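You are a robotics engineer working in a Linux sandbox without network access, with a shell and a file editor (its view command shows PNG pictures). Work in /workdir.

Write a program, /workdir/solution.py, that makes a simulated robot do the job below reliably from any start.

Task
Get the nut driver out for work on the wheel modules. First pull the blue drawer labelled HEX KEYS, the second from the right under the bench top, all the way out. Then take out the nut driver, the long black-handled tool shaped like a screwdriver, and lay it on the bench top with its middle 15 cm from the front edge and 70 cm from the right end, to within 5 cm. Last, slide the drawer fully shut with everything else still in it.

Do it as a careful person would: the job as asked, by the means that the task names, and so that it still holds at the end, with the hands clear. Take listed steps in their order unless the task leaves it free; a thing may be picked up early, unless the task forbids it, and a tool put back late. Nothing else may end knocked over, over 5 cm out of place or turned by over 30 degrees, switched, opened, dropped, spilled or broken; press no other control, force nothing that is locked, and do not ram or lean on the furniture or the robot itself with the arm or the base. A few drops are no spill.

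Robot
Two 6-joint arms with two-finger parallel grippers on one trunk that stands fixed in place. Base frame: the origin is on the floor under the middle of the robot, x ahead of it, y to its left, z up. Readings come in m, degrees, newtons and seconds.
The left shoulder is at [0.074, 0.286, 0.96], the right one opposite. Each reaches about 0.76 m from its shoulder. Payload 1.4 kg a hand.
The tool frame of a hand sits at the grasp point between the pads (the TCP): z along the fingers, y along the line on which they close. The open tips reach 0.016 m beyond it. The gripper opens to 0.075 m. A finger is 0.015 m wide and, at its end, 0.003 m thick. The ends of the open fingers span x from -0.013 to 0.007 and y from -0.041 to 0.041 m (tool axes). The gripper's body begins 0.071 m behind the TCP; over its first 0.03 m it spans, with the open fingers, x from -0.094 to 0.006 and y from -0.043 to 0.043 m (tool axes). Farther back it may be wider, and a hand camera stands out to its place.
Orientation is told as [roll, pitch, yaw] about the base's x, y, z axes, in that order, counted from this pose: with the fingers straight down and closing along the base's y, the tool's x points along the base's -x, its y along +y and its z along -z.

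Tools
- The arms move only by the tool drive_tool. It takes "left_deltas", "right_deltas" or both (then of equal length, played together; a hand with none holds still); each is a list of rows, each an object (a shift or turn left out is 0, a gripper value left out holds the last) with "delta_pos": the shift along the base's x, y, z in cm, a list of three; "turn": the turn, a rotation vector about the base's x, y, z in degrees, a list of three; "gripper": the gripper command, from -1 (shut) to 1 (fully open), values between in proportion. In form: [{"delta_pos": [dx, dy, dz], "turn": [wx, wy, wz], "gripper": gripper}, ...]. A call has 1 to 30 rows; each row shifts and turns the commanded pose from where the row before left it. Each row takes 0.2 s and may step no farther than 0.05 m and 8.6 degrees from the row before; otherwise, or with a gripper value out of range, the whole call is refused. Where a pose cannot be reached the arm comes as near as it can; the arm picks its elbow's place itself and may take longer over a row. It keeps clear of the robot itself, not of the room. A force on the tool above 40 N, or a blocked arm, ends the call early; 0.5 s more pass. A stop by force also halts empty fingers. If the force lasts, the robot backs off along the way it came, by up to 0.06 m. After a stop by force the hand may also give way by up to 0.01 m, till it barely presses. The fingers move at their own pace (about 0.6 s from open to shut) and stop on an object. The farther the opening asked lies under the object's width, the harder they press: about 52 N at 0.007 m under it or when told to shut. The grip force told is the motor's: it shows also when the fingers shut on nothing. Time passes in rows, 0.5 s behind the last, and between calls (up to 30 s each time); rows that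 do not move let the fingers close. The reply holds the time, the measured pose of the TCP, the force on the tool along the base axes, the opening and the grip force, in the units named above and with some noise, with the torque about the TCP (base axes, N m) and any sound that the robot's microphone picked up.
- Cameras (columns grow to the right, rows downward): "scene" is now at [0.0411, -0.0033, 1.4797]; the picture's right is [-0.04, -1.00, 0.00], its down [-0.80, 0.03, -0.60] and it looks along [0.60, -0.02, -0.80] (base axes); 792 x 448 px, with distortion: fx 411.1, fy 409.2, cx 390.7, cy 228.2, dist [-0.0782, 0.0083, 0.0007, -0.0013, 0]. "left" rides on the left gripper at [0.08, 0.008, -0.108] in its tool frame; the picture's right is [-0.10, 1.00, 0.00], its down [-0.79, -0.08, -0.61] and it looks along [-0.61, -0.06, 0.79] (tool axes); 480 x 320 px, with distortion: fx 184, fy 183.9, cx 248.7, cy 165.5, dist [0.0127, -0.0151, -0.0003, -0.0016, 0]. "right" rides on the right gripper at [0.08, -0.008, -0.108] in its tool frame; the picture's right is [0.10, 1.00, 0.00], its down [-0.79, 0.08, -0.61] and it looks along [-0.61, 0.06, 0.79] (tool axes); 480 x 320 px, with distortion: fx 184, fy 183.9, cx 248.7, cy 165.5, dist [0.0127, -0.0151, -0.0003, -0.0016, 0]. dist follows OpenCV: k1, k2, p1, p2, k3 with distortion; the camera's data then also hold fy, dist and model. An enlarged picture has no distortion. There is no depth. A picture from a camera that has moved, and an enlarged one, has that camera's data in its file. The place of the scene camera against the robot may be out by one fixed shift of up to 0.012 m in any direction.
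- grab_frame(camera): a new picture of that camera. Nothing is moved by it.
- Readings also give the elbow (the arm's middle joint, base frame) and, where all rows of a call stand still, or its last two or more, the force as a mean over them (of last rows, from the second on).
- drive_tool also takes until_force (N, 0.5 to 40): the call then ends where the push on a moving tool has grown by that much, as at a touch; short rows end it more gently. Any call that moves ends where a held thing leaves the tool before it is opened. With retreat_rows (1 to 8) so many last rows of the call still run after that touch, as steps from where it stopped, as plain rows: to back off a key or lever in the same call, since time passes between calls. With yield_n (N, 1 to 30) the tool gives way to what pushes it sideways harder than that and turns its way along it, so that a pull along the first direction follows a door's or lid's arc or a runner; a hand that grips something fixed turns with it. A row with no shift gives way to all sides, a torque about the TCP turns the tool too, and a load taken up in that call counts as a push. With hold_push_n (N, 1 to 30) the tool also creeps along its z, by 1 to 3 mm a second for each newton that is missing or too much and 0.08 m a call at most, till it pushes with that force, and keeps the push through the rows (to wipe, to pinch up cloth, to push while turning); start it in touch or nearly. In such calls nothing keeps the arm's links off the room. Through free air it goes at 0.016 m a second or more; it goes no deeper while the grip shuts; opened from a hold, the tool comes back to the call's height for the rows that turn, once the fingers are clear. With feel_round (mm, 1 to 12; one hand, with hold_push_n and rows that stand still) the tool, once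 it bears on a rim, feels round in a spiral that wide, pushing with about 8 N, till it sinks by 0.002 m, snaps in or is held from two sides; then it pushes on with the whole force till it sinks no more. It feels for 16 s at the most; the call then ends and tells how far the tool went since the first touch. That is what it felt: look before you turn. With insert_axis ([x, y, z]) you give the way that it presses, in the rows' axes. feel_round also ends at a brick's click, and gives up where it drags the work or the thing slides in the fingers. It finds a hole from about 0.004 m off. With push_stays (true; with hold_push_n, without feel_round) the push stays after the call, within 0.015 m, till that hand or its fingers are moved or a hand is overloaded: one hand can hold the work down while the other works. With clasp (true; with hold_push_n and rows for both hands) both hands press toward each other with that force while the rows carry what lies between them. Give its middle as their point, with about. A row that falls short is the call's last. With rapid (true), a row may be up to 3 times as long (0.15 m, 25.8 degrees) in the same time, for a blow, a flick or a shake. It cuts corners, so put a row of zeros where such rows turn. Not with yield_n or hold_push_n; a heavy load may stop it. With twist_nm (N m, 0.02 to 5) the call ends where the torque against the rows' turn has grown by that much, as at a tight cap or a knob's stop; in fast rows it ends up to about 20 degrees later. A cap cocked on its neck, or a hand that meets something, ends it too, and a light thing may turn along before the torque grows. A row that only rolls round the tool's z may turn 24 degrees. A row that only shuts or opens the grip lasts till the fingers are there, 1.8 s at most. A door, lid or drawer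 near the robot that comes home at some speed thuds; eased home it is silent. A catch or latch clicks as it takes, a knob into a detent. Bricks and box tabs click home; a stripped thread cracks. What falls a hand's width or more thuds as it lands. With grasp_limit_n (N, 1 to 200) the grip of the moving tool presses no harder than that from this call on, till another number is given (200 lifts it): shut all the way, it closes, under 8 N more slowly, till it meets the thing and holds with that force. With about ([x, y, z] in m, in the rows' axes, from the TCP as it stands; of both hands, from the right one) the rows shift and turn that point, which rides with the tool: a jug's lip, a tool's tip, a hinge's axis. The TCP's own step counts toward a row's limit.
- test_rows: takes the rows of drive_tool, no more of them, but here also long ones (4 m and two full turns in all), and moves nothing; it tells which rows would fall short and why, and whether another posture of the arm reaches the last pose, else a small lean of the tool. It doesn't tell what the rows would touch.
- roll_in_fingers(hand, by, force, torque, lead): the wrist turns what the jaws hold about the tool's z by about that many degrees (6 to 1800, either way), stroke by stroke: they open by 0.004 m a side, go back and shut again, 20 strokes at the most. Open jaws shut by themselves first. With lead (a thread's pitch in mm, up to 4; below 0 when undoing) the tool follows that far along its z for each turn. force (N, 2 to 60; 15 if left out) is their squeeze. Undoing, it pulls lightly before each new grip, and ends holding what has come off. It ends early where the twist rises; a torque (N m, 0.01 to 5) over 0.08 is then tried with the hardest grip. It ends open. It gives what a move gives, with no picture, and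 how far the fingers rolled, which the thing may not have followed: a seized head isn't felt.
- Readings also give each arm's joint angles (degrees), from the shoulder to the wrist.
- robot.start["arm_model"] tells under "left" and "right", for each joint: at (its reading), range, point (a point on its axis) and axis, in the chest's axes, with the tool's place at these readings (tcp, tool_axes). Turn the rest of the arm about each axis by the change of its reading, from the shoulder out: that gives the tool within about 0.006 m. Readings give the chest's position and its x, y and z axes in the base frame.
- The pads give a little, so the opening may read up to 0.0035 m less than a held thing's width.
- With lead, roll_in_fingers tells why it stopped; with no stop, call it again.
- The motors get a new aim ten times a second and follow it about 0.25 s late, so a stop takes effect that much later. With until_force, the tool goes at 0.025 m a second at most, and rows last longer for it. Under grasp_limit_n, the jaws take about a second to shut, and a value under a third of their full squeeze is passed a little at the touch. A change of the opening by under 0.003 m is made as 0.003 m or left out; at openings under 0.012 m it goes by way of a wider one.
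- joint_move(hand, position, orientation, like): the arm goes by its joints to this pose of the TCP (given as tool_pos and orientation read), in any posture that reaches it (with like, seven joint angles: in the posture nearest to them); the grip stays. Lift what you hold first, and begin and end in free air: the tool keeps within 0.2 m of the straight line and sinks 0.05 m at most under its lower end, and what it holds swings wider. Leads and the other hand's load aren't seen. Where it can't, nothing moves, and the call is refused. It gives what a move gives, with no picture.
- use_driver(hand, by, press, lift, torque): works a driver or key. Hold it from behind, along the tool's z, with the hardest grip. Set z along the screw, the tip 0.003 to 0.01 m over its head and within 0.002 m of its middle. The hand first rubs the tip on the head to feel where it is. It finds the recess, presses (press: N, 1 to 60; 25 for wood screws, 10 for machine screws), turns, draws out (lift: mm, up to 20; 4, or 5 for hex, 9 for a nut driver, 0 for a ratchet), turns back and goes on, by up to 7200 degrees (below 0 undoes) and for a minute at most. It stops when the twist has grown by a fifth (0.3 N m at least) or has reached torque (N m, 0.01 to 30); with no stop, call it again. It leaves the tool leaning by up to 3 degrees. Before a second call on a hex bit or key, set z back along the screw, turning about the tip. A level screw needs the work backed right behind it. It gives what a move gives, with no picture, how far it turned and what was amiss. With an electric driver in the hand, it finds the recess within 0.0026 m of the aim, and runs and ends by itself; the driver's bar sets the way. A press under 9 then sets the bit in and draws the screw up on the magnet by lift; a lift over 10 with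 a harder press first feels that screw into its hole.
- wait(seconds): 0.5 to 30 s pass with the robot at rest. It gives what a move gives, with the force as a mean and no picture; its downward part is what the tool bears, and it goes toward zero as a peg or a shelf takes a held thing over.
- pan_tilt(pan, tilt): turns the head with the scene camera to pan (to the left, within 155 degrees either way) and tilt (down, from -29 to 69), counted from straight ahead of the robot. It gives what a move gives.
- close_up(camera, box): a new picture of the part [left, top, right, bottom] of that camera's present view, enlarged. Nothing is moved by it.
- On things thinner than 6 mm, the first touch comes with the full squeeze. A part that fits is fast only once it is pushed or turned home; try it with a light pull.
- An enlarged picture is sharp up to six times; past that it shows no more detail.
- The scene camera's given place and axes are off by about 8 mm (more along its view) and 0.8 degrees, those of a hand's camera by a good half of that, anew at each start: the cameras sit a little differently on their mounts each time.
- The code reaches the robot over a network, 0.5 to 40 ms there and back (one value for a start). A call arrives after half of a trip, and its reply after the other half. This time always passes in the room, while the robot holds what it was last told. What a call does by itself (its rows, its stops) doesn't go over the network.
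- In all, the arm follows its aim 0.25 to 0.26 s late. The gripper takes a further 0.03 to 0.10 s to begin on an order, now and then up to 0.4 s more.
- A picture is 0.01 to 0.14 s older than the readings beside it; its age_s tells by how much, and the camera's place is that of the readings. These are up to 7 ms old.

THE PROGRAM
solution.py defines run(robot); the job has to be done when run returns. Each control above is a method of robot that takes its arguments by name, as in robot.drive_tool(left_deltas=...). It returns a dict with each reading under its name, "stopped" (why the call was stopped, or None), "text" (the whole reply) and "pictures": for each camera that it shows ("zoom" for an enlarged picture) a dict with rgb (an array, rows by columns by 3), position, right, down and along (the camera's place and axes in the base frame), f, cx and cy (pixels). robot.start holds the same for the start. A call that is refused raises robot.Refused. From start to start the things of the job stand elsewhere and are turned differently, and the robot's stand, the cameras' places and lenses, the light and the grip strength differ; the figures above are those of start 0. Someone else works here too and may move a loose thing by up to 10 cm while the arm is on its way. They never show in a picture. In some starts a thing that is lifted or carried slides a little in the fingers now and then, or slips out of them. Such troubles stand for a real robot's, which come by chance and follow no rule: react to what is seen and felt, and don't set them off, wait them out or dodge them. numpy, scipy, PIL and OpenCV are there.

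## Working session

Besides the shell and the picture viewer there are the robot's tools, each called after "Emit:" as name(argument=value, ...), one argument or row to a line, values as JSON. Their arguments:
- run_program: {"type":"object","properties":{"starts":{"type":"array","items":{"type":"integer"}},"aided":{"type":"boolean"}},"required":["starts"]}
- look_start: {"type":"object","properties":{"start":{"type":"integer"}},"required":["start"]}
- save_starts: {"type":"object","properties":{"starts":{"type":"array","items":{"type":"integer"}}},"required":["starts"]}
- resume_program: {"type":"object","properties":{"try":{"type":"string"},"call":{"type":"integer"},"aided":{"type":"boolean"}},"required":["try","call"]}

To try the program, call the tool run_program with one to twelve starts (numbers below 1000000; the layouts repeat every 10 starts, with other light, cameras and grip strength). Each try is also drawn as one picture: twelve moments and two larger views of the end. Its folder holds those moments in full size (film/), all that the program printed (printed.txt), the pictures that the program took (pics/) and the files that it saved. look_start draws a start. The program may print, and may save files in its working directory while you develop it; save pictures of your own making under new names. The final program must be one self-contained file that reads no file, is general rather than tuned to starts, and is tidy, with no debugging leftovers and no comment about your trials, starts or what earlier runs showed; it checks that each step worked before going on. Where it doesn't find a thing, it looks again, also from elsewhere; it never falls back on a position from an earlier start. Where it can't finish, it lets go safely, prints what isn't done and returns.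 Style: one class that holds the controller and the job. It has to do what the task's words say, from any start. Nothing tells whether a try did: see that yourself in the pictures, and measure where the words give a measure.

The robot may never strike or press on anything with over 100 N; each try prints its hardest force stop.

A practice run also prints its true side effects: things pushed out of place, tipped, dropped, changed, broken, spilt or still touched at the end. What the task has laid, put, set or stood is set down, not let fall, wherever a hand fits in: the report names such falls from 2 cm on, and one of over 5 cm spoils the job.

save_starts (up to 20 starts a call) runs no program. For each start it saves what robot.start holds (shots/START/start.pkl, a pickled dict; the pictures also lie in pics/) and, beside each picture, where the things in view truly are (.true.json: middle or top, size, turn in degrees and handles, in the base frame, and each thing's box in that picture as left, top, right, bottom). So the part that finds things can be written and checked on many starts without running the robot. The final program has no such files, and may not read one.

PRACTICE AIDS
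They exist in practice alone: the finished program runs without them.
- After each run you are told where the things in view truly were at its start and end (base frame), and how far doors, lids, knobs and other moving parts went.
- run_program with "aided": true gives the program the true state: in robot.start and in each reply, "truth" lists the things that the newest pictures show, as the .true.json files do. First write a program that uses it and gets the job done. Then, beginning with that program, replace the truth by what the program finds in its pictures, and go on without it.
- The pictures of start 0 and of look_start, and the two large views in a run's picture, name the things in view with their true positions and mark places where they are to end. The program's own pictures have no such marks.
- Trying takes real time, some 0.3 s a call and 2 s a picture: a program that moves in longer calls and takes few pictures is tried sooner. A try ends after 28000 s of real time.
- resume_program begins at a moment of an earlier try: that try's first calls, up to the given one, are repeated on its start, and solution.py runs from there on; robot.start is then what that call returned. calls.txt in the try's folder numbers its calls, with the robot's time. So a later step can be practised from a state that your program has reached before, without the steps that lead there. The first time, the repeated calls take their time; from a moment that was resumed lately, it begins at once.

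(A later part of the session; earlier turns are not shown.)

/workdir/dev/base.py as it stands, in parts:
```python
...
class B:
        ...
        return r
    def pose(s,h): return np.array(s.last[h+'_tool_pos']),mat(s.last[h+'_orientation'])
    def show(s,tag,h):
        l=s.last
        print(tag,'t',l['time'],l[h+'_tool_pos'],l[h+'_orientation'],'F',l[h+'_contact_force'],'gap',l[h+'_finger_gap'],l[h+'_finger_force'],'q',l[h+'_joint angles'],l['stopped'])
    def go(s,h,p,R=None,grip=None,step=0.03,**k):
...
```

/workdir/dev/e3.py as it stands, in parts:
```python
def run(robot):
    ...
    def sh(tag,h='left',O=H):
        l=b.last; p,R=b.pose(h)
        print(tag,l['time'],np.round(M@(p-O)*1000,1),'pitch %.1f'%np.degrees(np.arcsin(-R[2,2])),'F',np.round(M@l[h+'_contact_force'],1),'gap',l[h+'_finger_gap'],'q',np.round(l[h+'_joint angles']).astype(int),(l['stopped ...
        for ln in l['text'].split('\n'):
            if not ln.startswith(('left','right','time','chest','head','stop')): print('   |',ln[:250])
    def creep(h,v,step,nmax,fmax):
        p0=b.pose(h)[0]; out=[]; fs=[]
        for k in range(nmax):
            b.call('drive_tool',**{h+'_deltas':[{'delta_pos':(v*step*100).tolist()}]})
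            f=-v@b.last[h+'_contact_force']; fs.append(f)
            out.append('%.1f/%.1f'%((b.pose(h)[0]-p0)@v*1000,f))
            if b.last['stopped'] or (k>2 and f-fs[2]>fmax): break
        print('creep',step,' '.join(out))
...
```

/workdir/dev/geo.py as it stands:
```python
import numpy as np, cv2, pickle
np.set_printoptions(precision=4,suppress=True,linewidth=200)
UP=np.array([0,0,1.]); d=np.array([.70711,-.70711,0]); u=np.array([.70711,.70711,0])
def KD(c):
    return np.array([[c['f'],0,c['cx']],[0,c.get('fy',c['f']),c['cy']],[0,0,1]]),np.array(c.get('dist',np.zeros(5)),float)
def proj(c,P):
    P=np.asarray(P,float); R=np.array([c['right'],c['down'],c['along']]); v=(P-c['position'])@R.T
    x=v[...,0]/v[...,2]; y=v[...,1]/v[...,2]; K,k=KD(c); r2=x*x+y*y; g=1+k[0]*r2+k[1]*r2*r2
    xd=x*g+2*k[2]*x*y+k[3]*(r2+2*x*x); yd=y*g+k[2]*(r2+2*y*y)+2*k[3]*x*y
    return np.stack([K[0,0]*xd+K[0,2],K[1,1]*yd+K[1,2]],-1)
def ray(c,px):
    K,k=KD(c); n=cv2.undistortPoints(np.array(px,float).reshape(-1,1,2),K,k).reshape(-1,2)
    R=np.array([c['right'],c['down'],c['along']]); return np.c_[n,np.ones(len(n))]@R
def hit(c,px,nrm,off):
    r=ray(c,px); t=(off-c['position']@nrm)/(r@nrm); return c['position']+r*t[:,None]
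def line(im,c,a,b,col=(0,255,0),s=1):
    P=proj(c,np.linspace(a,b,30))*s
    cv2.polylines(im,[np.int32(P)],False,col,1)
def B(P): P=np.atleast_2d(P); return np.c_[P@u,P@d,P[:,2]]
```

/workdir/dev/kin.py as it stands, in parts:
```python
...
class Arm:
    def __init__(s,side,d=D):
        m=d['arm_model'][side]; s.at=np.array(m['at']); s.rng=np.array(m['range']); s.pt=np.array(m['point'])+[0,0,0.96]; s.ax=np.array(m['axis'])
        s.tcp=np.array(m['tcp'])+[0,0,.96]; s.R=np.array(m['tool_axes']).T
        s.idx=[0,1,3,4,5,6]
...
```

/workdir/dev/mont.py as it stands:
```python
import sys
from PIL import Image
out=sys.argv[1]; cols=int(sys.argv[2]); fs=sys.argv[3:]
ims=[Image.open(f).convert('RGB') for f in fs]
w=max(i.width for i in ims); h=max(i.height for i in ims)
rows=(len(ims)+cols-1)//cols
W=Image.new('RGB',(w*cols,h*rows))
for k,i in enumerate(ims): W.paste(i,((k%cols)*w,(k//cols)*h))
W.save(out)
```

```bash
cd /workdir/runs; for s in 0 2; do head -5 007_start$s/printed.txt; done; ls 007_start0/pics/*left.png;  python3 ../dev/mont.py /workdir/m1.png 4 $(ls 007_start0/pics/*left.png | tail -4) $(ls 007_start2/pics/*left.png | tail -4)
```

```text
pre 4.8 [-27.  -94.8  35.7] pitch 20.1 F [-0.8 -4.   2.5] gap 0.0751 q [ 37  70   0  89 -49  82 -93] 
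pre 5.7 [-23.1 -56.4  27. ] pitch 19.1 F [-1.1 -8.1  4.1] gap 0.0411 q [ 37  78   0  74 -42  82 -93] 
pre 6.7 [-22.6 -22.    8.6] pitch 20.1 F [ -0.8 -12.2   5.5] gap 0.0411 q [ 37  88   0  53 -31  83 -93] 
creep 0.004 4.7/16.8 9.3/9.9 13.2/-0.6 16.6/10.8 21.0/13.0
touch 10.4 [-22.6  -1.9   2.3] pitch 20.0 F [ -0.6 -11.9   5.4] gap 0.0411 q [ 38  96   0  36 -22  83 -93] 
pre 4.6 [-22.7 -90.7  40. ] pitch 19.6 F [0.4 1.6 1.2] gap 0.0749 q [ 34  61   0 118 -69  80 -93] 
pre 5.5 [-25.8 -57.9  23.7] pitch 19.5 F [-0.6 -4.8  5.6] gap 0.041 q [ 35  66   0 107 -64  80 -94] 
pre 6.4 [-24.7 -24.9   7.2] pitch 20.1 F [ 1.  -4.8  2.5] gap 0.041 q [ 36  72   0  96 -57  82 -93] 
creep 0.004 4.6/5.9 8.5/7.5 13.4/5.9 17.3/5.1 21.7/5.6 25.2/6.7 28.9/9.2 33.4/9.9 37.5/10.3 38.4/21.8
touch 13.5 [-24.3  11.2  -5.7] pitch 19.9 F [ -3.5 -19.7   9.5] gap 0.041 q [ 37  79   0  82 -50  83 -93] 
007_start0/pics/000_left.png
007_start0/pics/012_left.png
007_start0/pics/016_left.png
007_start0/pics/040_left.png
007_start0/pics/045_left.png
```

View /workdir/m1.png

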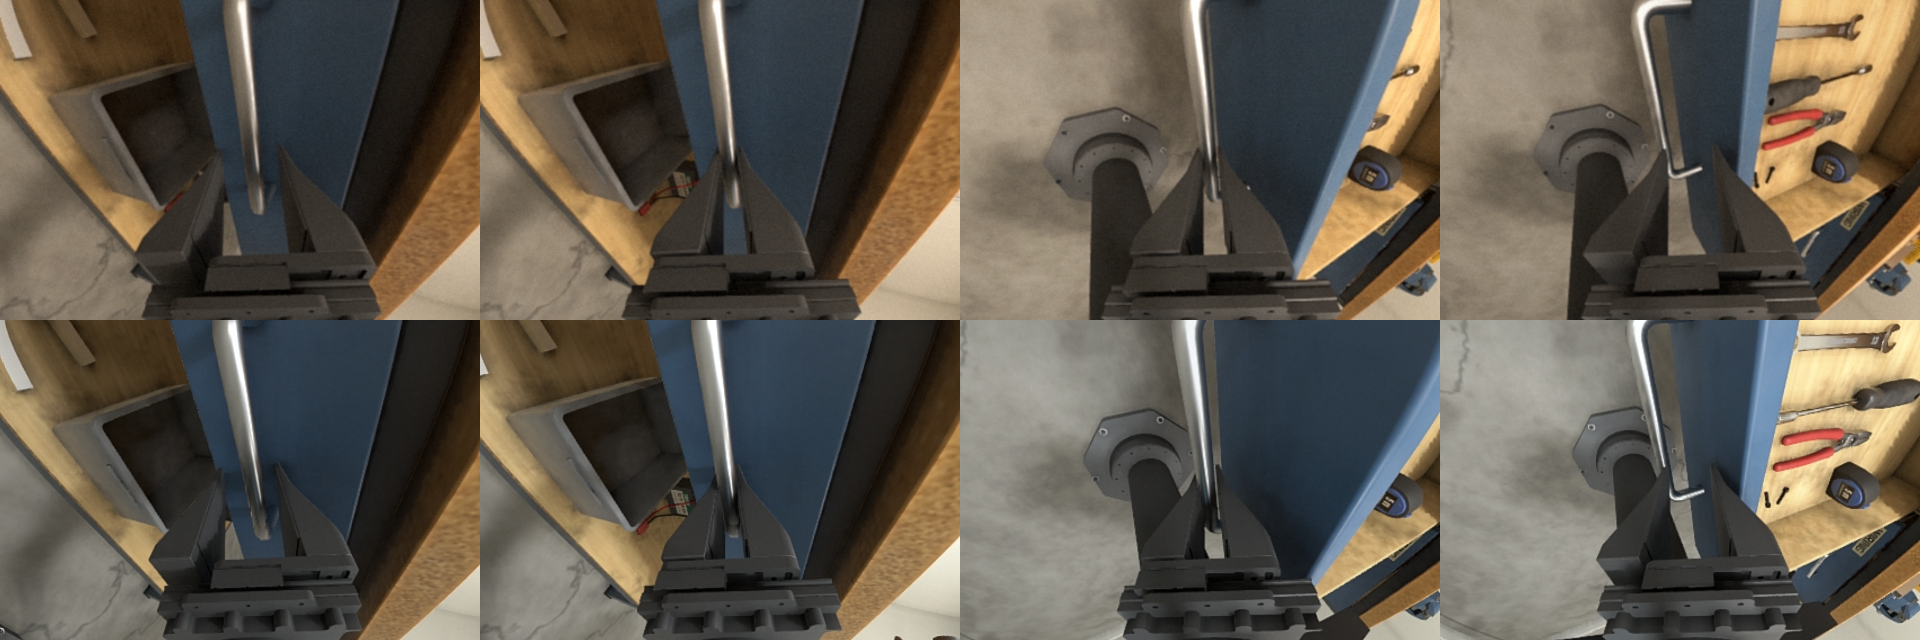

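```bash
cd /workdir/dev; cat > t4.py <<'E'
from geo import *
import json
out=[]
for i in range(20):
    D=pickle.load(open(f'../shots/{i}/start.pkl','rb')); c=D['pictures']['scene']
    H=np.array(json.load(open(f'../shots/{i}/pics/000_scene.true.json'))['things'][0]['handles'][0])
    im=cv2.GaussianBlur(c['rgb'],(0,0),1.5).astype(float)
    def s(P):
        x=proj(c,P); x=np.clip(np.round(x).astype(int),0,[791,447]); r,g,b=im[x[1],x[0]]; return f"({r:3.0f} {g:3.0f} {b:3.0f} {np.log((r+4)/(b+4)):5.2f} {np.log((r+4)/(g+4)):5.2f})"
    print(i,'top',s(H+d*.12+UP*.136+u*.1),'side',s(H+d*.014+UP*.116-u*.12),'blue',s(H+d*.035-u*.17),'shelf',s(H+d*.12-u*.45-UP*.52),'floor',s(H-d*.15-UP*.724-u*.1))
E
python3 t4.py
```

```text
0 top (165 116  61  0.96  0.34) side (132  91  46  1.00  0.36) blue ( 26  33  40 -0.38 -0.21) shelf (111  88  56  0.65  0.22) floor ( 84  77  68  0.20  0.08)
1 top (247 178  98  0.90  0.32) side ( 89  66  41  0.73  0.28) blue ( 43  54  63 -0.35 -0.21) shelf (168 135  86  0.65  0.21) floor (119 111  97  0.20  0.07)
2 top (230 164  91  0.90  0.33) side (113  79  42  0.93  0.34) blue ( 42  52  62 -0.36 -0.20) shelf (178 144  96  0.60  0.21) floor (114 106  96  0.17  0.07)
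3 top (243 178 101  0.86  0.31) side ( 44  40  37  0.16  0.09) blue ( 44  56  67 -0.39 -0.22) shelf (170 138  88  0.64  0.20) floor (121 114 100  0.18  0.06)
4 top (232 158  78  1.06  0.38) side ( 95  67  37  0.88  0.33) blue ( 40  48  52 -0.24 -0.17) shelf (162 124  74  0.76  0.26) floor (112 100  81  0.31  0.11)
5 top (204 148  82  0.88  0.31) side ( 95  70  38  0.86  0.29) blue ( 35  45  53 -0.38 -0.23) shelf (142 117  77  0.59  0.19) floor ( 97  91  81  0.17  0.06)
6 top (254 223 141  0.58  0.13) side (133  94  54  0.86  0.34) blue ( 56  65  73 -0.25 -0.14) shelf (197 160 101  0.65  0.20) floor (148 138 115  0.24  0.07)
7 top (211 170 101  0.72  0.21) side (110  85  45  0.84  0.25) blue ( 35  50  62 -0.53 -0.33) shelf (138 125  85  0.47  0.10) floor (100 105  98  0.02 -0.05)
8 top (211 151  78  0.96  0.33) side ( 82  62  37  0.74  0.26) blue ( 35  45  51 -0.34 -0.23) shelf (146 119  74  0.65  0.20) floor ( 94  88  74  0.23  0.06)
9 top (229 167  92  0.89  0.31) side ( 88  64  40  0.74  0.30) blue ( 40  50  59 -0.36 -0.20) shelf (166 136  87  0.62  0.19) floor (115 108  93  0.20  0.06)
10 top (255 206 121  0.73  0.21) side (118  89  54  0.74  0.27) blue ( 49  64  77 -0.42 -0.25) shelf (181 153 102  0.56  0.16) floor (133 130 118  0.12  0.02)
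11 top (208 150  84  0.88  0.32) side (115  80  40  0.99  0.35) blue ( 33  43  51 -0.40 -0.24) shelf (134 109  72  0.60  0.20) floor ( 97  91  83  0.15  0.06)
12 top (254 227 148  0.53  0.11) side (161 113  62  0.92  0.34) blue ( 59  72  87 -0.37 -0.19) shelf (220 183 126  0.54  0.18) floor (158 150 138  0.13  0.05)
13 top (236 168  92  0.92  0.33) side ( 30  36  40 -0.26 -0.16) blue ( 40  52  61 -0.39 -0.24) shelf (163 131  82  0.66  0.21) floor (116 108  94  0.20  0.07)
14 top (254 199 116  0.77  0.24) side (242 191 111  0.76  0.23) blue ( 50  58  64 -0.23 -0.14) shelf (166 134  82  0.68  0.21) floor (142 132 110  0.25  0.07)
15 top (233 163  86  0.97  0.35) side (103  73  42  0.84  0.33) blue ( 42  49  56 -0.27 -0.14) shelf (163 128  81  0.68  0.24) floor (113 103  88  0.24  0.09)
16 top (230 172  94  0.87  0.28) side ( 84  81  73  0.13  0.03) blue ( 59  62  61 -0.03 -0.05) shelf (155 130  83  0.60  0.17) floor (119 113  97  0.20  0.05)
17 top (241 178 105  0.81  0.30) side ( 96  72  44  0.73  0.27) blue ( 41  54  67 -0.46 -0.25) shelf (164 137  93  0.55  0.18) floor (112 108 101  0.10  0.04)
18 top (252 185 105  0.85  0.30) side (125  84  41  1.05  0.38) blue ( 45  54  61 -0.28 -0.17) shelf (183 145  89  0.70  0.23) floor (129 116  96  0.29  0.10)
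19 top (246 182 108  0.80  0.30) side ( 88  70  49  0.55  0.22) blue ( 45  57  71 -0.43 -0.22) shelf (169 140  95  0.56  0.18) floor (120 115 108  0.10  0.04)
```

```bash
cd /workdir/dev; cat > job.py <<'E'
"""Open the HEX KEYS drawer, lay its nut driver on the bench top and shut the drawer.

The left hand works the drawer and the right hand carries the nut driver.
Bench coordinates: x runs inward from the front edge, y leftward from the right end,
z upward from the floor. Lengths are in metres, angles in degrees.
"""
import itertools

import cv2
import numpy as np
from scipy.spatial.transform import Rotation

UP = np.array([0.0, 0.0, 1.0])
FINGERS_DOWN = np.diag([-1.0, 1.0, -1.0])


class NutDriverJob:
    """Controller, sight and job. A step that cannot be done raises RuntimeError."""

    # The bench and its drawers.
    TOP_Z, TOP_UNDER_Z = 0.86, 0.82
    BAR_Z, BAR_X, BAR_LENGTH = 0.724, -0.014, 0.14
    DRAWER_WIDTH, DRAWER_STROKE = 0.5, 0.4
    DRAWER_FACE, DRAWER_FLOOR_Z, DRAWER_RIM_Z = 0.034, 0.689, 0.78

    # The nut driver, measured from the middle of its handle toward its socket.
    HANDLE_RADIUS, BUTT, MIDDLE, TIP = 0.015, -0.055, 0.06, 0.174
    GRIP_AT = 0.01
    GOAL = (0.15, 0.70)

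    # The hands. HAND holds spheres (x, y, z, radius in the tool frame) that cover one.
    PARK = {"left": (0.22, 0.45, 1.02), "right": (0.25, -0.48, 1.02)}
    HAND = np.array([
        [-0.003, -0.028, 0.006, 0.010], [-0.003, 0.028, 0.006, 0.010],
        [-0.020, -0.038, -0.030, 0.018], [-0.020, 0.038, -0.030, 0.018],
        [-0.040, -0.045, -0.060, 0.018], [-0.040, 0.045, -0.060, 0.018],
        [-0.078, -0.030, -0.087, 0.020], [-0.078, 0.030, -0.087, 0.020],
        [-0.010, -0.030, -0.087, 0.020], [-0.010, 0.030, -0.087, 0.020],
        [-0.044, 0.000, -0.125, 0.040], [-0.044, 0.000, -0.185, 0.055],
        [0.080, 0.000, -0.108, 0.022]])
    ELBOW, ELBOW_RANGE = 3, (18.0, 166.0)
    BAR_IN_GRIP = 0.008
    OPEN_PITCH = 75.0
    CARRY_Z = 0.925

    def __init__(self, robot):
        self.robot = robot
        self.state = robot.start
        self.aim = {hand: self.pose(hand) for hand in self.PARK}
        self.corner = np.zeros(3)
        self.axes = np.eye(3)
        self.shut_bar = None
        self.bar = None
        self.bar_grip = None
        self.sight_error = np.zeros(3)

    # ------------------------------------------------------------------ geometry

    @staticmethod
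    def turn(axis, degrees):
        return Rotation.from_rotvec(np.radians(degrees) * np.asarray(axis, float)).as_matrix()

    @staticmethod
    def unit(vector):
        return vector / np.linalg.norm(vector)

    def to_base(self, points):
        return self.corner + np.asarray(points, float) @ self.axes.T

    def to_bench(self, points):
        return (np.asarray(points, float) - self.corner) @ self.axes

    def forward(self, hand, joints):
        """Tool positions, tool axes, joint places and joint axes for rows of joint angles."""
        model = self.robot.start["arm_model"][hand]
        count = len(joints)
        turned = np.tile(np.array(self.robot.start["chest axes"]).T, (count, 1, 1))
        shift = np.tile(np.array(self.robot.start["chest position"]), (count, 1))
        places, axes = [], []
        for angles, point, axis in zip((joints - model["at"]).T, np.array(model["point"]),
                                       np.array(model["axis"])):
            places.append(turned @ point + shift)
            axes.append(turned @ axis)
            turned = turned @ self.turn(axis, angles[:, None])
            shift = places[-1] - turned @ point
        return (turned @ np.array(model["tcp"]) + shift, turned @ np.array(model["tool_axes"]).T,
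                np.stack(places, 1), np.stack(axes, 1))

    def solve(self, hand, poses):
        """Joint angles for poses, and the degrees each has to spare (negative: out of reach)."""
        model = self.robot.start["arm_model"][hand]
        positions, frames = (np.array(part) for part in zip(*poses))
        low, high = np.array(model["range"]).T
        movable = high > low
        joints = np.tile(np.clip([0.0, 30.0, 0.0, 90.0, 30.0, 90.0, 0.0], low, high), (len(poses), 1))
        for _ in range(40):
            tool, frame, places, axes = self.forward(hand, joints)
            twist = Rotation.from_matrix(frames @ frame.transpose(0, 2, 1)).as_rotvec()
            error = np.hstack([positions - tool, 0.2 * twist])
            jacobian = np.concatenate([np.cross(axes, tool[:, None] - places), 0.2 * axes], 2)
            normal = jacobian @ jacobian.transpose(0, 2, 1) + 2e-4 * np.eye(len(low))
            step = np.degrees(np.linalg.solve(normal, jacobian @ error[..., None])[..., 0])
            step /= np.maximum(1.0, np.abs(step).max(1, keepdims=True) / 15.0)
            joints = np.clip(joints + step, low, high)
        low[self.ELBOW], high[self.ELBOW] = self.ELBOW_RANGE
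        spare = np.minimum(joints - low, high - joints)[:, movable].min(1)
        return joints, np.where(np.linalg.norm(error, axis=1) < 0.002, spare, -90.0)

    def clearance(self, poses):
        """How far a hand at each pose stays from the bench top and the open drawer's walls."""
        positions, frames = (np.array(part) for part in zip(*poses))
        points = self.to_bench(positions[:, None] + self.HAND[:, :3] @ frames.transpose(0, 2, 1))
        x, y, _ = self.to_bench(self.bar)
        front, right, left = x + self.DRAWER_FACE, y - self.DRAWER_WIDTH / 2, y + self.DRAWER_WIDTH / 2
        rim = self.DRAWER_RIM_Z
        boxes = np.array([[(0.0, 0.0, rim), (1.0, 3.0, self.TOP_Z)],
                          [(front, right, 0.0), (front + 0.03, left, rim)],
                          [(front, right, 0.0), (1.0, right + 0.025, rim)],
                          [(front, left - 0.025, 0.0), (1.0, left, rim)]])
        points = points[:, :, None]
        gaps = np.linalg.norm(points - np.clip(points, boxes[:, 0], boxes[:, 1]), axis=3)
        return (gaps.min(2) - self.HAND[:, 3]).min(1)

    # ------------------------------------------------------------------ motion

    def pose(self, hand):
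        frame = Rotation.from_euler("xyz", self.state[hand + "_orientation"], degrees=True).as_matrix()
        return np.array(self.state[hand + "_tool_pos"]), frame @ FINGERS_DOWN

    def gap(self, hand):
        return self.state[hand + "_finger_gap"]

    def drive(self, hand, poses):
        """Command one pose a row. False if the robot cut the motion short."""
        for first in range(0, len(poses), 30):
            rows = []
            for position, frame in poses[first:first + 30]:
                last_position, last_frame = self.aim[hand]
                twist = Rotation.from_matrix(frame @ last_frame.T).as_rotvec(degrees=True)
                rows.append({"delta_pos": (100 * (position - last_position)).tolist(), "turn": twist.tolist()})
                self.aim[hand] = (position, frame)
            self.state = self.robot.drive_tool(**{hand + "_deltas": rows})
            if self.state["stopped"]:
                self.aim[hand] = self.pose(hand)
                return False
        return True

    def follow(self, hand, path, speed):
        """Go along path(share of the way, 0 to 1), easing in and out; speed is the peak in m/s."""
        shares = np.linspace(0.0, 1.0, 41)
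        positions, frames = (np.array(part) for part in zip(*map(path, shares)))
        turns = Rotation.from_matrix(frames[1:] @ frames[:-1].transpose(0, 2, 1)).magnitude()
        rows = np.maximum(np.linalg.norm(np.diff(positions, axis=0), axis=1) / (0.2 * speed),
                          np.degrees(turns) / 7.5)
        rows = np.concatenate([[0.0], np.cumsum(rows + 1e-6)])
        count = int(np.ceil(rows[-1] * np.pi / 2))
        eased = rows[-1] * (1 - np.cos(np.pi * np.arange(1, count + 1) / count)) / 2
        return self.drive(hand, [path(share) for share in np.interp(eased, rows, shares)])

    def blend(self, start, end, share):
        twist = Rotation.from_matrix(end[1] @ start[1].T).as_rotvec(degrees=True)
        return start[0] + share * (end[0] - start[0]), self.turn(twist, share) @ start[1]

    def move(self, hand, pose, speed=0.15):
        """Go to the pose in a straight line."""
        start = self.aim[hand]
        return self.follow(hand, lambda share: self.blend(start, pose, share), speed)

    def shift(self, hand, by, speed=0.1):
        position, frame = self.aim[hand]
        return self.move(hand, (position + by, frame), speed)

    def swing(self, hand, pose, speed=0.22):
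        """Go to the pose along a straight line in joint space."""
        start_position, start_frame = self.aim[hand]
        first = np.array(self.state[hand + "_joint angles"])
        last = self.solve(hand, [pose])[0][0]
        positions, frames = self.forward(hand, first[None])[:2]
        offset = (start_position - positions[0], start_frame @ frames[0].T)

        def path(share):
            position, frame = self.forward(hand, (first + share * (last - first))[None])[:2]
            rest = self.blend(offset, (np.zeros(3), np.eye(3)), share)
            return position[0] + rest[0], rest[1] @ frame[0]

        return self.follow(hand, path, speed)

    def settle(self, hand, pose):
        """In free air, take up the sag of the soft joints until the hand reads this pose."""
        for _ in range(3):
            self.aim[hand] = self.pose(hand)
            if np.linalg.norm(self.aim[hand][0] - pose[0]) < 0.003:
                return True
            if not self.move(hand, pose):
                return False
        self.aim[hand] = self.pose(hand)
        return np.linalg.norm(self.aim[hand][0] - pose[0]) < 0.012

    def relax(self, hand):
        """Bring the command back to where the hand is, so that it no longer presses."""
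        return self.move(hand, self.pose(hand), 0.05)

    def feel(self, hand, way, limit, step=0.003):
        """Step along a direction until the hand stops following. True if it met something.

        Joint friction swamps the force reading, so the travel of the steps decides.
        """
        travels, pushes = [], []
        for _ in range(int(np.ceil(limit / step))):
            before = self.pose(hand)[0]
            position, frame = self.aim[hand]
            if not self.drive(hand, [(position + step * way, frame)]):
                return "force" in self.state["stopped"]
            travels.append((self.pose(hand)[0] - before) @ way / step)
            pushes.append(-way @ self.state[hand + "_contact_force"])
            if len(travels) > 2:
                pressing = pushes[-1] > np.median(pushes[:-1]) + 8.0
                if sum(travels[-2:]) < 0.7 or (travels[-1] < 0.35 and pressing):
                    return True
        return False

    def fingers(self, hand, gap):
        """Set the opening; 0 shuts with the full squeeze."""
        self.state = self.robot.drive_tool(**{hand + "_deltas": [{"gripper": gap / 0.0375 - 1}]})

    def within_reach(self, hand, position, frame):
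        """The pose, with the fingers leant away from the shoulder as far as it takes to reach it."""
        shoulder = self.forward(hand, np.array([self.state[hand + "_joint angles"]]))[2][0, 0]
        hinge = self.unit(np.cross(position - shoulder, UP))
        poses = [(position, self.turn(hinge, lean) @ frame) for lean in range(0, 50, 4)]
        return poses[int(np.argmax(np.minimum(self.solve(hand, poses)[1], 10.0)))]

    def rise(self, hand):
        """Lift the hand above the level of the bench top."""
        position, frame = self.aim[hand]
        if position[2] > self.CARRY_Z:
            return True
        return self.move(hand, self.within_reach(hand, np.append(position[:2], self.CARRY_Z), frame))

    def park(self, hand):
        self.rise(hand)
        home = (np.array(self.PARK[hand]), FINGERS_DOWN)
        self.swing(hand, home)
        if not self.settle(hand, home):
            raise RuntimeError(f"the {hand} arm could not be moved clear")

    # ------------------------------------------------------------------ cameras

    @staticmethod
    def project(picture, points):
        """Pixels of base-frame points; those outside the lens's field land outside the picture."""
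        view = (points - picture["position"]) @ np.array([picture[k] for k in ("right", "down", "along")]).T
        depth = np.maximum(view[..., 2], 1e-3)
        x, y = view[..., 0] / depth, view[..., 1] / depth
        k1, k2, p1, p2 = picture.get("dist", np.zeros(4))[:4]
        r2 = x * x + y * y
        radial = 1 + k1 * r2 + k2 * r2 * r2
        column = picture["cx"] + picture["f"] * (x * radial + 2 * p1 * x * y + p2 * (r2 + 2 * x * x))
        row = picture["cy"] + picture.get("fy", picture["f"]) * (
            y * radial + p1 * (r2 + 2 * y * y) + 2 * p2 * x * y)
        return np.where((r2 < 3.3)[..., None], np.stack([column, row], -1), -100.0)

    def sample(self, picture, points, blur=0.8):
        """Log colours that the picture shows at a grid of points, and which of them it shows."""
        pixels = self.project(picture, points).astype(np.float32)
        image = cv2.GaussianBlur(picture["rgb"].astype(np.float32), (0, 0), blur)
        height, width = image.shape[:2]
        seen = ((pixels >= 0) & (pixels <= (width - 1, height - 1))).all(-1)
        colours = cv2.remap(image, pixels, None, cv2.INTER_LINEAR, borderMode=cv2.BORDER_REPLICATE)
        return np.log(colours + 4.0), seen

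    @staticmethod
    def grid(origin, first, firsts, second, seconds):
        return origin + firsts[:, None, None] * first + seconds[None, :, None] * second

    def wood_and_blue(self, picture, points):
        """Where the grid shows wood, where blue paint, and where it is in the picture at all."""
        whole = np.log(picture["rgb"][::4, ::4] + 4.0)
        tints = whole[..., 0] - whole[..., 2]
        grey = np.median(tints[(tints > -0.15) & (tints < 0.42)])
        colours, seen = self.sample(picture, points)
        tint = colours[..., 0] - colours[..., 2] - grey
        return seen & (tint > 0.27), seen & (tint < -0.3), seen

    def snap(self, camera):
        return self.robot.grab_frame(camera=camera)["pictures"][camera]

    def look(self, pan, tilt):
        self.state = self.robot.pan_tilt(pan=float(pan), tilt=float(np.clip(tilt, -29, 69)))

    def close_look(self, point, radius):
        """Turn the head to a point and enlarge what lies within the radius of it."""
        eye = self.robot.start["pictures"]["scene"]
        ahead = point - eye["position"]
        self.look(np.degrees(np.arctan2(point[1], point[0])),
                  np.degrees(np.arctan2(-ahead[2], np.hypot(*ahead[:2]))))
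        height, width = eye["rgb"].shape[:2]
        half = eye["f"] * radius / np.linalg.norm(ahead)
        box = np.clip([eye["cx"] - half, eye["cy"] - half, eye["cx"] + half, eye["cy"] + half],
                      0, [width, height, width, height])
        return self.robot.close_up(camera="scene", box=[int(edge) for edge in box])["pictures"]["zoom"]

    # ------------------------------------------------------------------ finding the bench

    def edge_points(self, picture):
        """Points where the wooden top begins behind the blue drawers."""
        bearings = np.radians(np.arange(-150.0, 150.0, 0.5))
        rays = np.stack([np.cos(bearings), np.sin(bearings), 0 * bearings], 1)
        foot = np.append(picture["position"][:2], self.TOP_UNDER_Z)
        points = foot + rays[:, None] * np.arange(0.2, 1.7, 0.003)[None, :, None]
        wood, blue, _ = self.wood_and_blue(picture, points)
        wood_sum, blue_sum = np.cumsum(wood, 1), np.cumsum(blue, 1)
        starts = np.zeros_like(wood)
        starts[:, 20:-25] = (wood[:, 20:-25] & ~wood[:, 19:-26]
                             & (wood_sum[:, 45:] - wood_sum[:, 20:-25] > 22)
                             & (blue_sum[:, 20:-25] - blue_sum[:, :-45] > 5))
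        return points[starts][:, :2]

    def fit_edge(self, points):
        """Set the bench's axes from the line that most edge points lie on. False if there is none."""
        if len(points) < 40:
            return False
        best = np.zeros(len(points), bool)
        for a, b in itertools.combinations(points[::len(points) // 30], 2):
            if np.linalg.norm(b - a) > 0.2:
                along = self.unit(b - a)
                near = np.abs((points - a) @ [-along[1], along[0]]) < 0.012
                best = near if near.sum() > best.sum() else best
        if best.sum() < 40:
            return False
        centre = points[best].mean(0)
        inward = np.linalg.svd(points[best] - centre, full_matrices=False)[2][1]
        inward = np.append(inward * np.sign(inward @ centre), 0.0)
        self.axes = np.column_stack([inward, np.cross(UP, inward), UP])
        self.corner = inward * (inward[:2] @ centre)
        return True

    def hidden_by_arm(self, eye, point):
        sight = self.unit(point - eye)
        for hand in self.PARK:
            tool, _, places, _ = self.forward(hand, np.array([self.state[hand + "_joint angles"]]))
            chain = np.vstack([places[0], tool])
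            links = np.linspace(chain[:-1], chain[1:], 10).reshape(-1, 3)
            if np.linalg.norm(np.cross(links - eye, sight), axis=1).min() < 0.065:
                return True
        return False

    def right_end(self, picture):
        """Bench y at which the top ends on the right, or None if the picture does not show it."""
        ys = np.arange(-1.6, 0.8, 0.003)
        strip = self.grid(self.corner + self.TOP_Z * UP, self.axes[:, 1], ys,
                          self.axes[:, 0], np.arange(0.025, 0.06, 0.005))
        wood, _, seen = self.wood_and_blue(picture, strip)
        runs = np.flatnonzero(np.convolve(wood.mean(1) > 0.5, np.ones(6), "valid") == 6)
        if not len(runs) or runs[0] < 20 or not seen[runs[0] - 20:runs[0]].all():
            return None
        return None if self.hidden_by_arm(picture["position"], strip[runs[0], 0]) else ys[runs[0]]

    def find_bench(self):
        """Find the front edge and the right end of the bench top."""
        pictures = []
        for pans, right_hand in (((-15, -60), None), ((30, -100), (0.42, -0.36, 1.02)),
                                 ((-35, -75, 70), (0.36, -0.12, 1.05))):
            if right_hand:
                self.swing("right", (np.array(right_hand), FINGERS_DOWN))
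            for pan in pans:
                self.look(pan, 48)
                pictures.append(self.snap("scene"))
            if not self.fit_edge(np.vstack([self.edge_points(picture) for picture in pictures])):
                continue
            ends = [end for end in map(self.right_end, pictures[-len(pans):]) if end is not None]
            if ends:
                self.corner = self.corner + min(ends) * self.axes[:, 1]
                if right_hand:
                    self.park("right")
                return
        raise RuntimeError("the bench's front edge and right end were not found")

    # ------------------------------------------------------------------ finding the drawer's bar

    def find_bar(self, picture, guess, along_range, across_range):
        """The middle of the bright bar near the guess, at the guess's distance from the camera."""
        cell, along = 0.002, self.axes[:, 1]
        across = self.unit(np.cross(along, guess - picture["position"]))
        alongs = np.arange(-along_range - 0.12, along_range + 0.12, cell)
        acrosses = np.arange(-across_range - 0.02, across_range + 0.02, cell)
        offsets = np.abs(np.arange(-55, 56) * cell)
        bar, beyond = offsets < self.BAR_LENGTH / 2, offsets > self.BAR_LENGTH / 2 + 0.012
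        template = (bar / bar.sum() - beyond / beyond.sum())[:, None]
        best_score, best = 0.15, None
        for slope in np.arange(-0.12, 0.121, 0.02):
            points = self.grid(guess, along + slope * across, alongs, across, acrosses)
            colours, seen = self.sample(picture, points, 1.2)
            white = colours.min(2)
            flanks = [np.maximum(np.roll(white, k, 1), np.roll(white, -k, 1)) for k in (3, 5)]
            ridge = np.clip(white - np.minimum(*flanks), 0.0, 0.5) * seen
            scores = cv2.filter2D(ridge, -1, template)[60:-60, 10:-10]
            i, j = np.unravel_index(np.argmax(scores), scores.shape)
            if scores[i, j] > best_score:
                best_score, best = scores[i, j], points[i + 60, j + 10]
        return best

    def bar_from_above(self, guess, along_range, depth_range):
        """The bar as the head sees it, at the bar's known height; None if it is not seen."""
        for radius in (0.14, 0.3):
            picture = self.close_look(guess, max(along_range, depth_range) + radius)
            spot = self.find_bar(picture, guess, along_range, depth_range)
            if spot is not None:
                eye = picture["position"]
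                return eye + (spot - eye) * (self.BAR_Z - eye[2]) / (spot[2] - eye[2])
        return None

    def find_drawer(self):
        """Find the bar of the second drawer from the right, which is one to two widths from the end."""
        guess = self.to_base((self.BAR_X, 1.7 * self.DRAWER_WIDTH, self.BAR_Z))
        for depth_range in (0.03, 0.06):
            self.shut_bar = self.bar_from_above(guess, 0.45 * self.DRAWER_WIDTH, depth_range)
            if self.shut_bar is not None:
                self.bar = self.shut_bar
                return
        raise RuntimeError("the drawer's handle was not found")

    # ------------------------------------------------------------------ working the drawer

    def drawn_out(self, bar):
        return (self.shut_bar - bar) @ self.axes[:, 0]

    def bar_pose(self, bar, grip=None):
        """The left hand's pose on the bar: nearly level when shut, steep when the drawer is out."""
        side, lean, shut_pitch = grip or self.bar_grip
        share = np.clip(self.drawn_out(bar) / self.DRAWER_STROKE, 0.0, 1.0)
        pitch = shut_pitch + share * (self.OPEN_PITCH - shut_pitch)
        level = np.column_stack([(0, -side, 0), (0, 0, -side), (1, 0, 0)])
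        frame = self.axes @ self.turn((0, 1, 0), pitch) @ self.turn(UP, lean) @ level
        return bar + 0.025 * side * self.axes[:, 1] + self.BAR_IN_GRIP * frame[:, 2], frame

    def bar_in_hand(self):
        position, frame = self.pose("left")
        return position - 0.025 * self.bar_grip[0] * self.axes[:, 1] - self.BAR_IN_GRIP * frame[:, 2]

    def choose_bar_grip(self):
        """Choose the hand's side, lean and pitch that leave the joints most room over the stroke."""
        grips = list(itertools.product((-1, 1), (0, -10, 10, 20), (20, 30)))
        stations = [self.shut_bar - out * self.axes[:, 0] for out in (0.0, 0.1, 0.2, 0.3, 0.43)]
        poses = []
        for grip in grips:
            poses += [self.bar_pose(bar, grip) for bar in stations]
            position, frame = poses[-len(stations)]
            poses.append((position - 0.09 * frame[:, 2], frame))
        spare = self.solve("left", poses)[1].reshape(len(grips), -1).min(1)
        merit = np.minimum(spare, 20.0) - [0.4 * abs(lean) + 0.1 * pitch for _, lean, pitch in grips]
        self.bar_grip = grips[int(np.argmax(merit))]

    def holds_bar(self):
        return 0.007 < self.gap("left") < 0.017

    def grab_bar(self, look):
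        """Take hold of the bar; with look, the hand's camera first corrects its place."""
        position, frame = self.bar_pose(self.bar)
        way = frame[:, 2]
        self.fingers("left", 0.04)
        standoff = (position - 0.085 * way, frame)
        if np.linalg.norm(self.aim["left"][0] - standoff[0]) > 0.1:
            self.swing("left", self.within_reach("left", np.append(standoff[0][:2] - 0.03 * way[:2], 0.88), frame))
            self.move("left", standoff)
        if not self.settle("left", standoff):
            return False
        if look:
            spot = self.find_bar(self.snap("left"), self.bar, 0.04, 0.04)
            if spot is None:
                return False
            position = position + spot - self.bar
        self.settle("left", (position - 0.04 * way, frame))
        if self.drawn_out(self.bar) < 0.02:
            self.shift("left", 0.01 * way)
            if self.feel("left", way, 0.06):
                self.move("left", (self.pose("left")[0] - 0.004 * way, frame))
        else:
            self.move("left", (position, frame), 0.05)
        self.fingers("left", 0.0)
        if self.holds_bar():
            self.relax("left")
            return True
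        self.leave_bar()
        return False

    def leave_bar(self):
        self.relax("left")
        self.fingers("left", 0.04)
        self.shift("left", -0.06 * self.aim["left"][1][:, 2])

    def slide_drawer(self, way, distance):
        """Slide the held drawer by about the distance and ease it against its stop."""
        first = self.bar_in_hand()
        start = self.aim["left"]
        end = self.bar_pose(first + max(distance - 0.02, 0.0) * way)
        if not self.follow("left", lambda share: self.blend(start, end, share), 0.1) or not self.holds_bar():
            return False
        left_over = distance - 0.02 - (self.bar_in_hand() - first) @ way
        if left_over > 0.005:
            self.shift("left", left_over * way, 0.04)
        return self.feel("left", way, 0.07, 0.004) and self.holds_bar()

    def see_drawer(self, out):
        """Look how far the drawer is out, expecting about this far."""
        guess = self.shut_bar - out * self.axes[:, 0]
        seen = self.bar_from_above(guess, 0.04, 0.05)
        if seen is None:
            seen = self.bar_from_above(self.shut_bar - self.DRAWER_STROKE / 2 * self.axes[:, 0], 0.04, 0.22)
        if seen is None:
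            raise RuntimeError("the drawer's handle was lost from sight")
        return seen

    def open_drawer(self):
        outward = -self.axes[:, 0]
        for _ in range(4):
            out, felt, at_stop = self.drawn_out(self.bar), None, False
            if self.grab_bar(look=True):
                first = self.bar_in_hand()
                at_stop = self.slide_drawer(outward, self.DRAWER_STROKE - out)
                self.relax("left")
                felt = self.bar_in_hand() if self.holds_bar() else None
                out += (self.bar_in_hand() - first) @ outward
                self.leave_bar()
            self.park("left")
            self.bar = self.see_drawer(out)
            if at_stop and felt is not None and self.drawn_out(self.bar) > self.DRAWER_STROKE - 0.025:
                self.sight_error = felt - self.bar
                return
        raise RuntimeError("the drawer could not be pulled all the way out")

    def shut_drawer(self):
        inward = self.axes[:, 0]
        shut_sight = None
        for attempt in range(4):
            seen = self.see_drawer(self.drawn_out(self.bar))
            out = self.drawn_out(seen)
            self.bar = seen + self.sight_error * (attempt == 0)
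            at_stop = False
            if self.grab_bar(look=attempt > 0):
                at_stop = self.slide_drawer(inward, out)
                self.leave_bar()
            self.park("left")
            self.bar = self.see_drawer(0.0)
            if at_stop and self.drawn_out(self.bar) < 0.008:
                return
        raise RuntimeError("the drawer could not be shut")

    # ------------------------------------------------------------------ finding the nut driver

    def survey_surface(self, picture, centre, half_x, half_y):
        """A view from above at the centre's height: its points, black plastic, and all that is not wood."""
        xs, ys = np.arange(-half_x, half_x, 0.002), np.arange(-half_y, half_y, 0.002)
        points = self.grid(centre, self.axes[:, 0], xs, self.axes[:, 1], ys)
        colours, seen = self.sample(picture, points)
        tint, light = colours[..., 0] - colours[..., 2], colours.mean(2)
        wood = seen & (tint > 0.4)
        if wood.sum() < 500:
            return points, np.zeros(seen.shape, bool), np.ones(seen.shape, bool)
        greyness = np.median(tint[wood]) - tint
        black = seen & (greyness > 0.22) & (light < np.median(light[wood]) - 0.4)
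        local = cv2.medianBlur(np.uint8(np.clip(light * 45, 0, 255)), 21) / 45.0
        return points, black, seen & ((np.abs(greyness) > 0.25) | (np.abs(light - local) > 0.25))

    def handle_candidates(self, black):
        """(score, row, column, angle) of the places shaped most like the handle, best first."""
        rows, columns = np.mgrid[-38:39, -38:39] * 0.002
        best, angles = np.zeros(black.shape, np.float32), np.zeros(black.shape)
        for angle in np.radians(np.arange(0, 180, 5)):
            along = np.abs(rows * np.cos(angle) + columns * np.sin(angle))
            across = np.abs(columns * np.cos(angle) - rows * np.sin(angle))
            body = (along < 0.05) & (across < 0.011)
            rim = (along < 0.072) & (across < 0.028) & ((along > 0.06) | (across > 0.02))
            score = cv2.filter2D(black.astype(np.float32), -1, body / body.sum() - rim / rim.sum())
            angles[score > best] = angle
            best = np.maximum(best, score)
        found = []
        while best.max() > 0.5 and len(found) < 5:
            row, column = np.unravel_index(np.argmax(best), best.shape)
            found.append((best[row, column], row, column, angles[row, column]))
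            cv2.circle(best, (int(column), int(row)), 20, 0.0, -1)
        return found

    def fit_handle(self, points, black, row, column, angle):
        """The middle and the axis of the black handle that lies near this cell and angle."""
        body = points[cv2.morphologyEx(np.uint8(black), cv2.MORPH_OPEN, np.ones((5, 5), np.uint8)) > 0]
        middle, axis = points[row, column], self.axes @ (np.cos(angle), np.sin(angle), 0.0)
        for _ in range(3):
            along, across = (body - middle) @ axis, (body - middle) @ np.cross(UP, axis)
            own = body[(np.abs(along) < 0.064) & (np.abs(across) < 0.02)]
            if len(own) < 100:
                break
            middle = own.mean(0)
            axis = np.linalg.svd(own - middle, full_matrices=False)[2][0]
            middle = middle + axis * np.percentile((own - middle) @ axis, (2, 98)).mean()
        return middle, axis

    def shaft_evidence(self, points, other, middle, axis):
        """How much of a thin shaft shows beyond the handle in this direction (up to 1)."""
        best = 0.0
        for swerve in range(-6, 7, 2):
            along = self.turn(UP, swerve) @ axis
            strip = self.grid(middle, along, np.arange(0.07, self.TIP - 0.01, 0.002),
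                              np.cross(UP, along), np.array([-0.016, -0.003, 0.0, 0.003, 0.016]))
            cells = np.float32((strip - points[0, 0]) @ self.axes[:, 1::-1] / 0.002)
            marks = cv2.remap(np.uint8(other), cells, None, cv2.INTER_NEAREST)
            best = max(best, marks[:, 1:4].max(1).mean() - marks[:, ::4].min(1).mean())
        return best

    def find_driver(self, centre, half_x, half_y):
        """The nut driver's handle and its axis toward the socket in this area, or None."""
        picture = self.close_look(centre, np.hypot(half_x, half_y) + 0.03)
        points, black, other = self.survey_surface(picture, centre, half_x + 0.15, half_y + 0.15)
        best_score, best = 0.0, None
        for score, row, column, angle in self.handle_candidates(black):
            middle, axis = self.fit_handle(points, black, row, column, angle)
            if (np.abs((middle - centre) @ self.axes[:, :2]) > (half_x, half_y)).any():
                continue
            for way in (axis, -axis):
                shaft = self.shaft_evidence(points, other, middle, way)
                if shaft > 0.4 and score + shaft > best_score:
                    best_score, best = score + shaft, (middle, way)
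        return best

    def driver_in_drawer(self):
        x, y, _ = self.to_bench(self.bar)
        front = x + self.DRAWER_FACE + 0.02
        centre = self.to_base(((front + 0.1) / 2, y, self.DRAWER_FLOOR_Z + self.HANDLE_RADIUS))
        return self.find_driver(centre, (0.1 - front) / 2, self.DRAWER_WIDTH / 2 - 0.02)

    def goal(self):
        return self.to_base((*self.GOAL, self.TOP_Z + self.HANDLE_RADIUS))

    def driver_on_bench(self):
        return self.find_driver(self.goal(), 0.2, 0.3)

    def handle_below(self, hand, middle, axis):
        """The handle as the hand's camera sees it near the expected place, or None."""
        points, black, _ = self.survey_surface(self.snap(hand), middle, 0.13, 0.13)
        for _, row, column, angle in self.handle_candidates(black):
            found, way = self.fit_handle(points, black, row, column, angle)
            if np.linalg.norm(found - middle) < 0.05 and abs(way @ axis) > 0.93:
                return found, way * np.sign(way @ axis)
        return None

    # ------------------------------------------------------------------ carrying the nut driver

    def driver_pose(self, middle, axis, side, pitch, roll):
        """The hand's pose on the handle: rolled about the driver's axis and pitched along it."""
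        lying = np.column_stack([axis, np.cross(UP, axis), UP])
        frame = lying @ self.turn((1, 0, 0), roll) @ self.turn((0, 1, 0), pitch) @ np.diag([side, -side, -1.0])
        return middle + self.GRIP_AT * axis - 0.003 * frame[:, 2], frame

    def choose_grip(self, hand, middle, axis):
        """The most upright grip that the arm reaches with the hand clear of the furniture."""
        grips = list(itertools.product((-1, 1), (0, -10, 10, -20, 20, -30, 30), range(-30, 31, 5)))
        poses = [self.driver_pose(middle, axis, *grip) for grip in grips]
        hovers = [(position - 0.09 * frame[:, 2], frame) for position, frame in poses]
        aboves = [(position + 0.06 * UP, frame) for position, frame in hovers]
        spare = self.solve(hand, poses + hovers)[1].reshape(2, -1).min(0)
        room = self.clearance(poses + hovers + aboves).reshape(3, -1).min(0)
        merit = (np.minimum(spare, 20.0) + 1000 * np.minimum(room, 0.03)
                 - [0.4 * abs(pitch) + 0.8 * abs(roll) for _, pitch, roll in grips])
        merit[(spare < 3.0) | (room < 0.003)] = -np.inf
        return grips[int(np.argmax(merit))] if np.isfinite(merit.max()) else None

    def choose_laying(self, hand, grip, spot):
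        """The hand's pose that lays the driver's middle on the spot, clear of what stands there."""
        side, pitch, grip_roll = grip
        points, _, other = self.survey_surface(self.close_look(spot, 0.25), spot, 0.2, 0.2)
        taken = points[cv2.morphologyEx(np.uint8(other), cv2.MORPH_OPEN, np.ones((3, 3), np.uint8)) > 0]
        poses, costs = [], []
        for heading in range(0, 360, 15):
            axis = self.turn(UP, heading) @ self.axes[:, 0]
            middle = spot - self.MIDDLE * axis
            beyond = np.clip((taken - middle) @ axis, self.BUTT, self.TIP)[:, None] * axis
            free = np.linalg.norm(taken - middle - beyond, axis=1).min(initial=0.05)
            for roll in range(-35, 36, 5):
                poses.append(self.driver_pose(middle, axis, side, pitch, roll))
                costs.append(0.6 * abs(roll) + 0.2 * abs(roll - grip_roll) - 600 * free)
        hovers = [(position + 0.05 * UP, frame) for position, frame in poses]
        spare = self.solve(hand, poses + hovers)[1].reshape(2, -1).min(0)
        merit = np.where(spare > 3.0, np.minimum(spare, 20.0) - costs, -np.inf)
        return poses[int(np.argmax(merit))] if np.isfinite(merit.max()) else None

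    def holds_driver(self, hand):
        return 0.018 < self.gap(hand) < 0.04

    def pick(self, hand, middle, axis, grip):
        """Grip the handle, steering by the hand's camera. Where it was gripped, or None."""
        position, frame = self.driver_pose(middle, axis, *grip)
        self.fingers(hand, 0.075)
        hover = position - 0.09 * frame[:, 2]
        self.swing(hand, self.within_reach(hand, np.append(hover[:2], max(hover[2], self.CARRY_Z)), frame))
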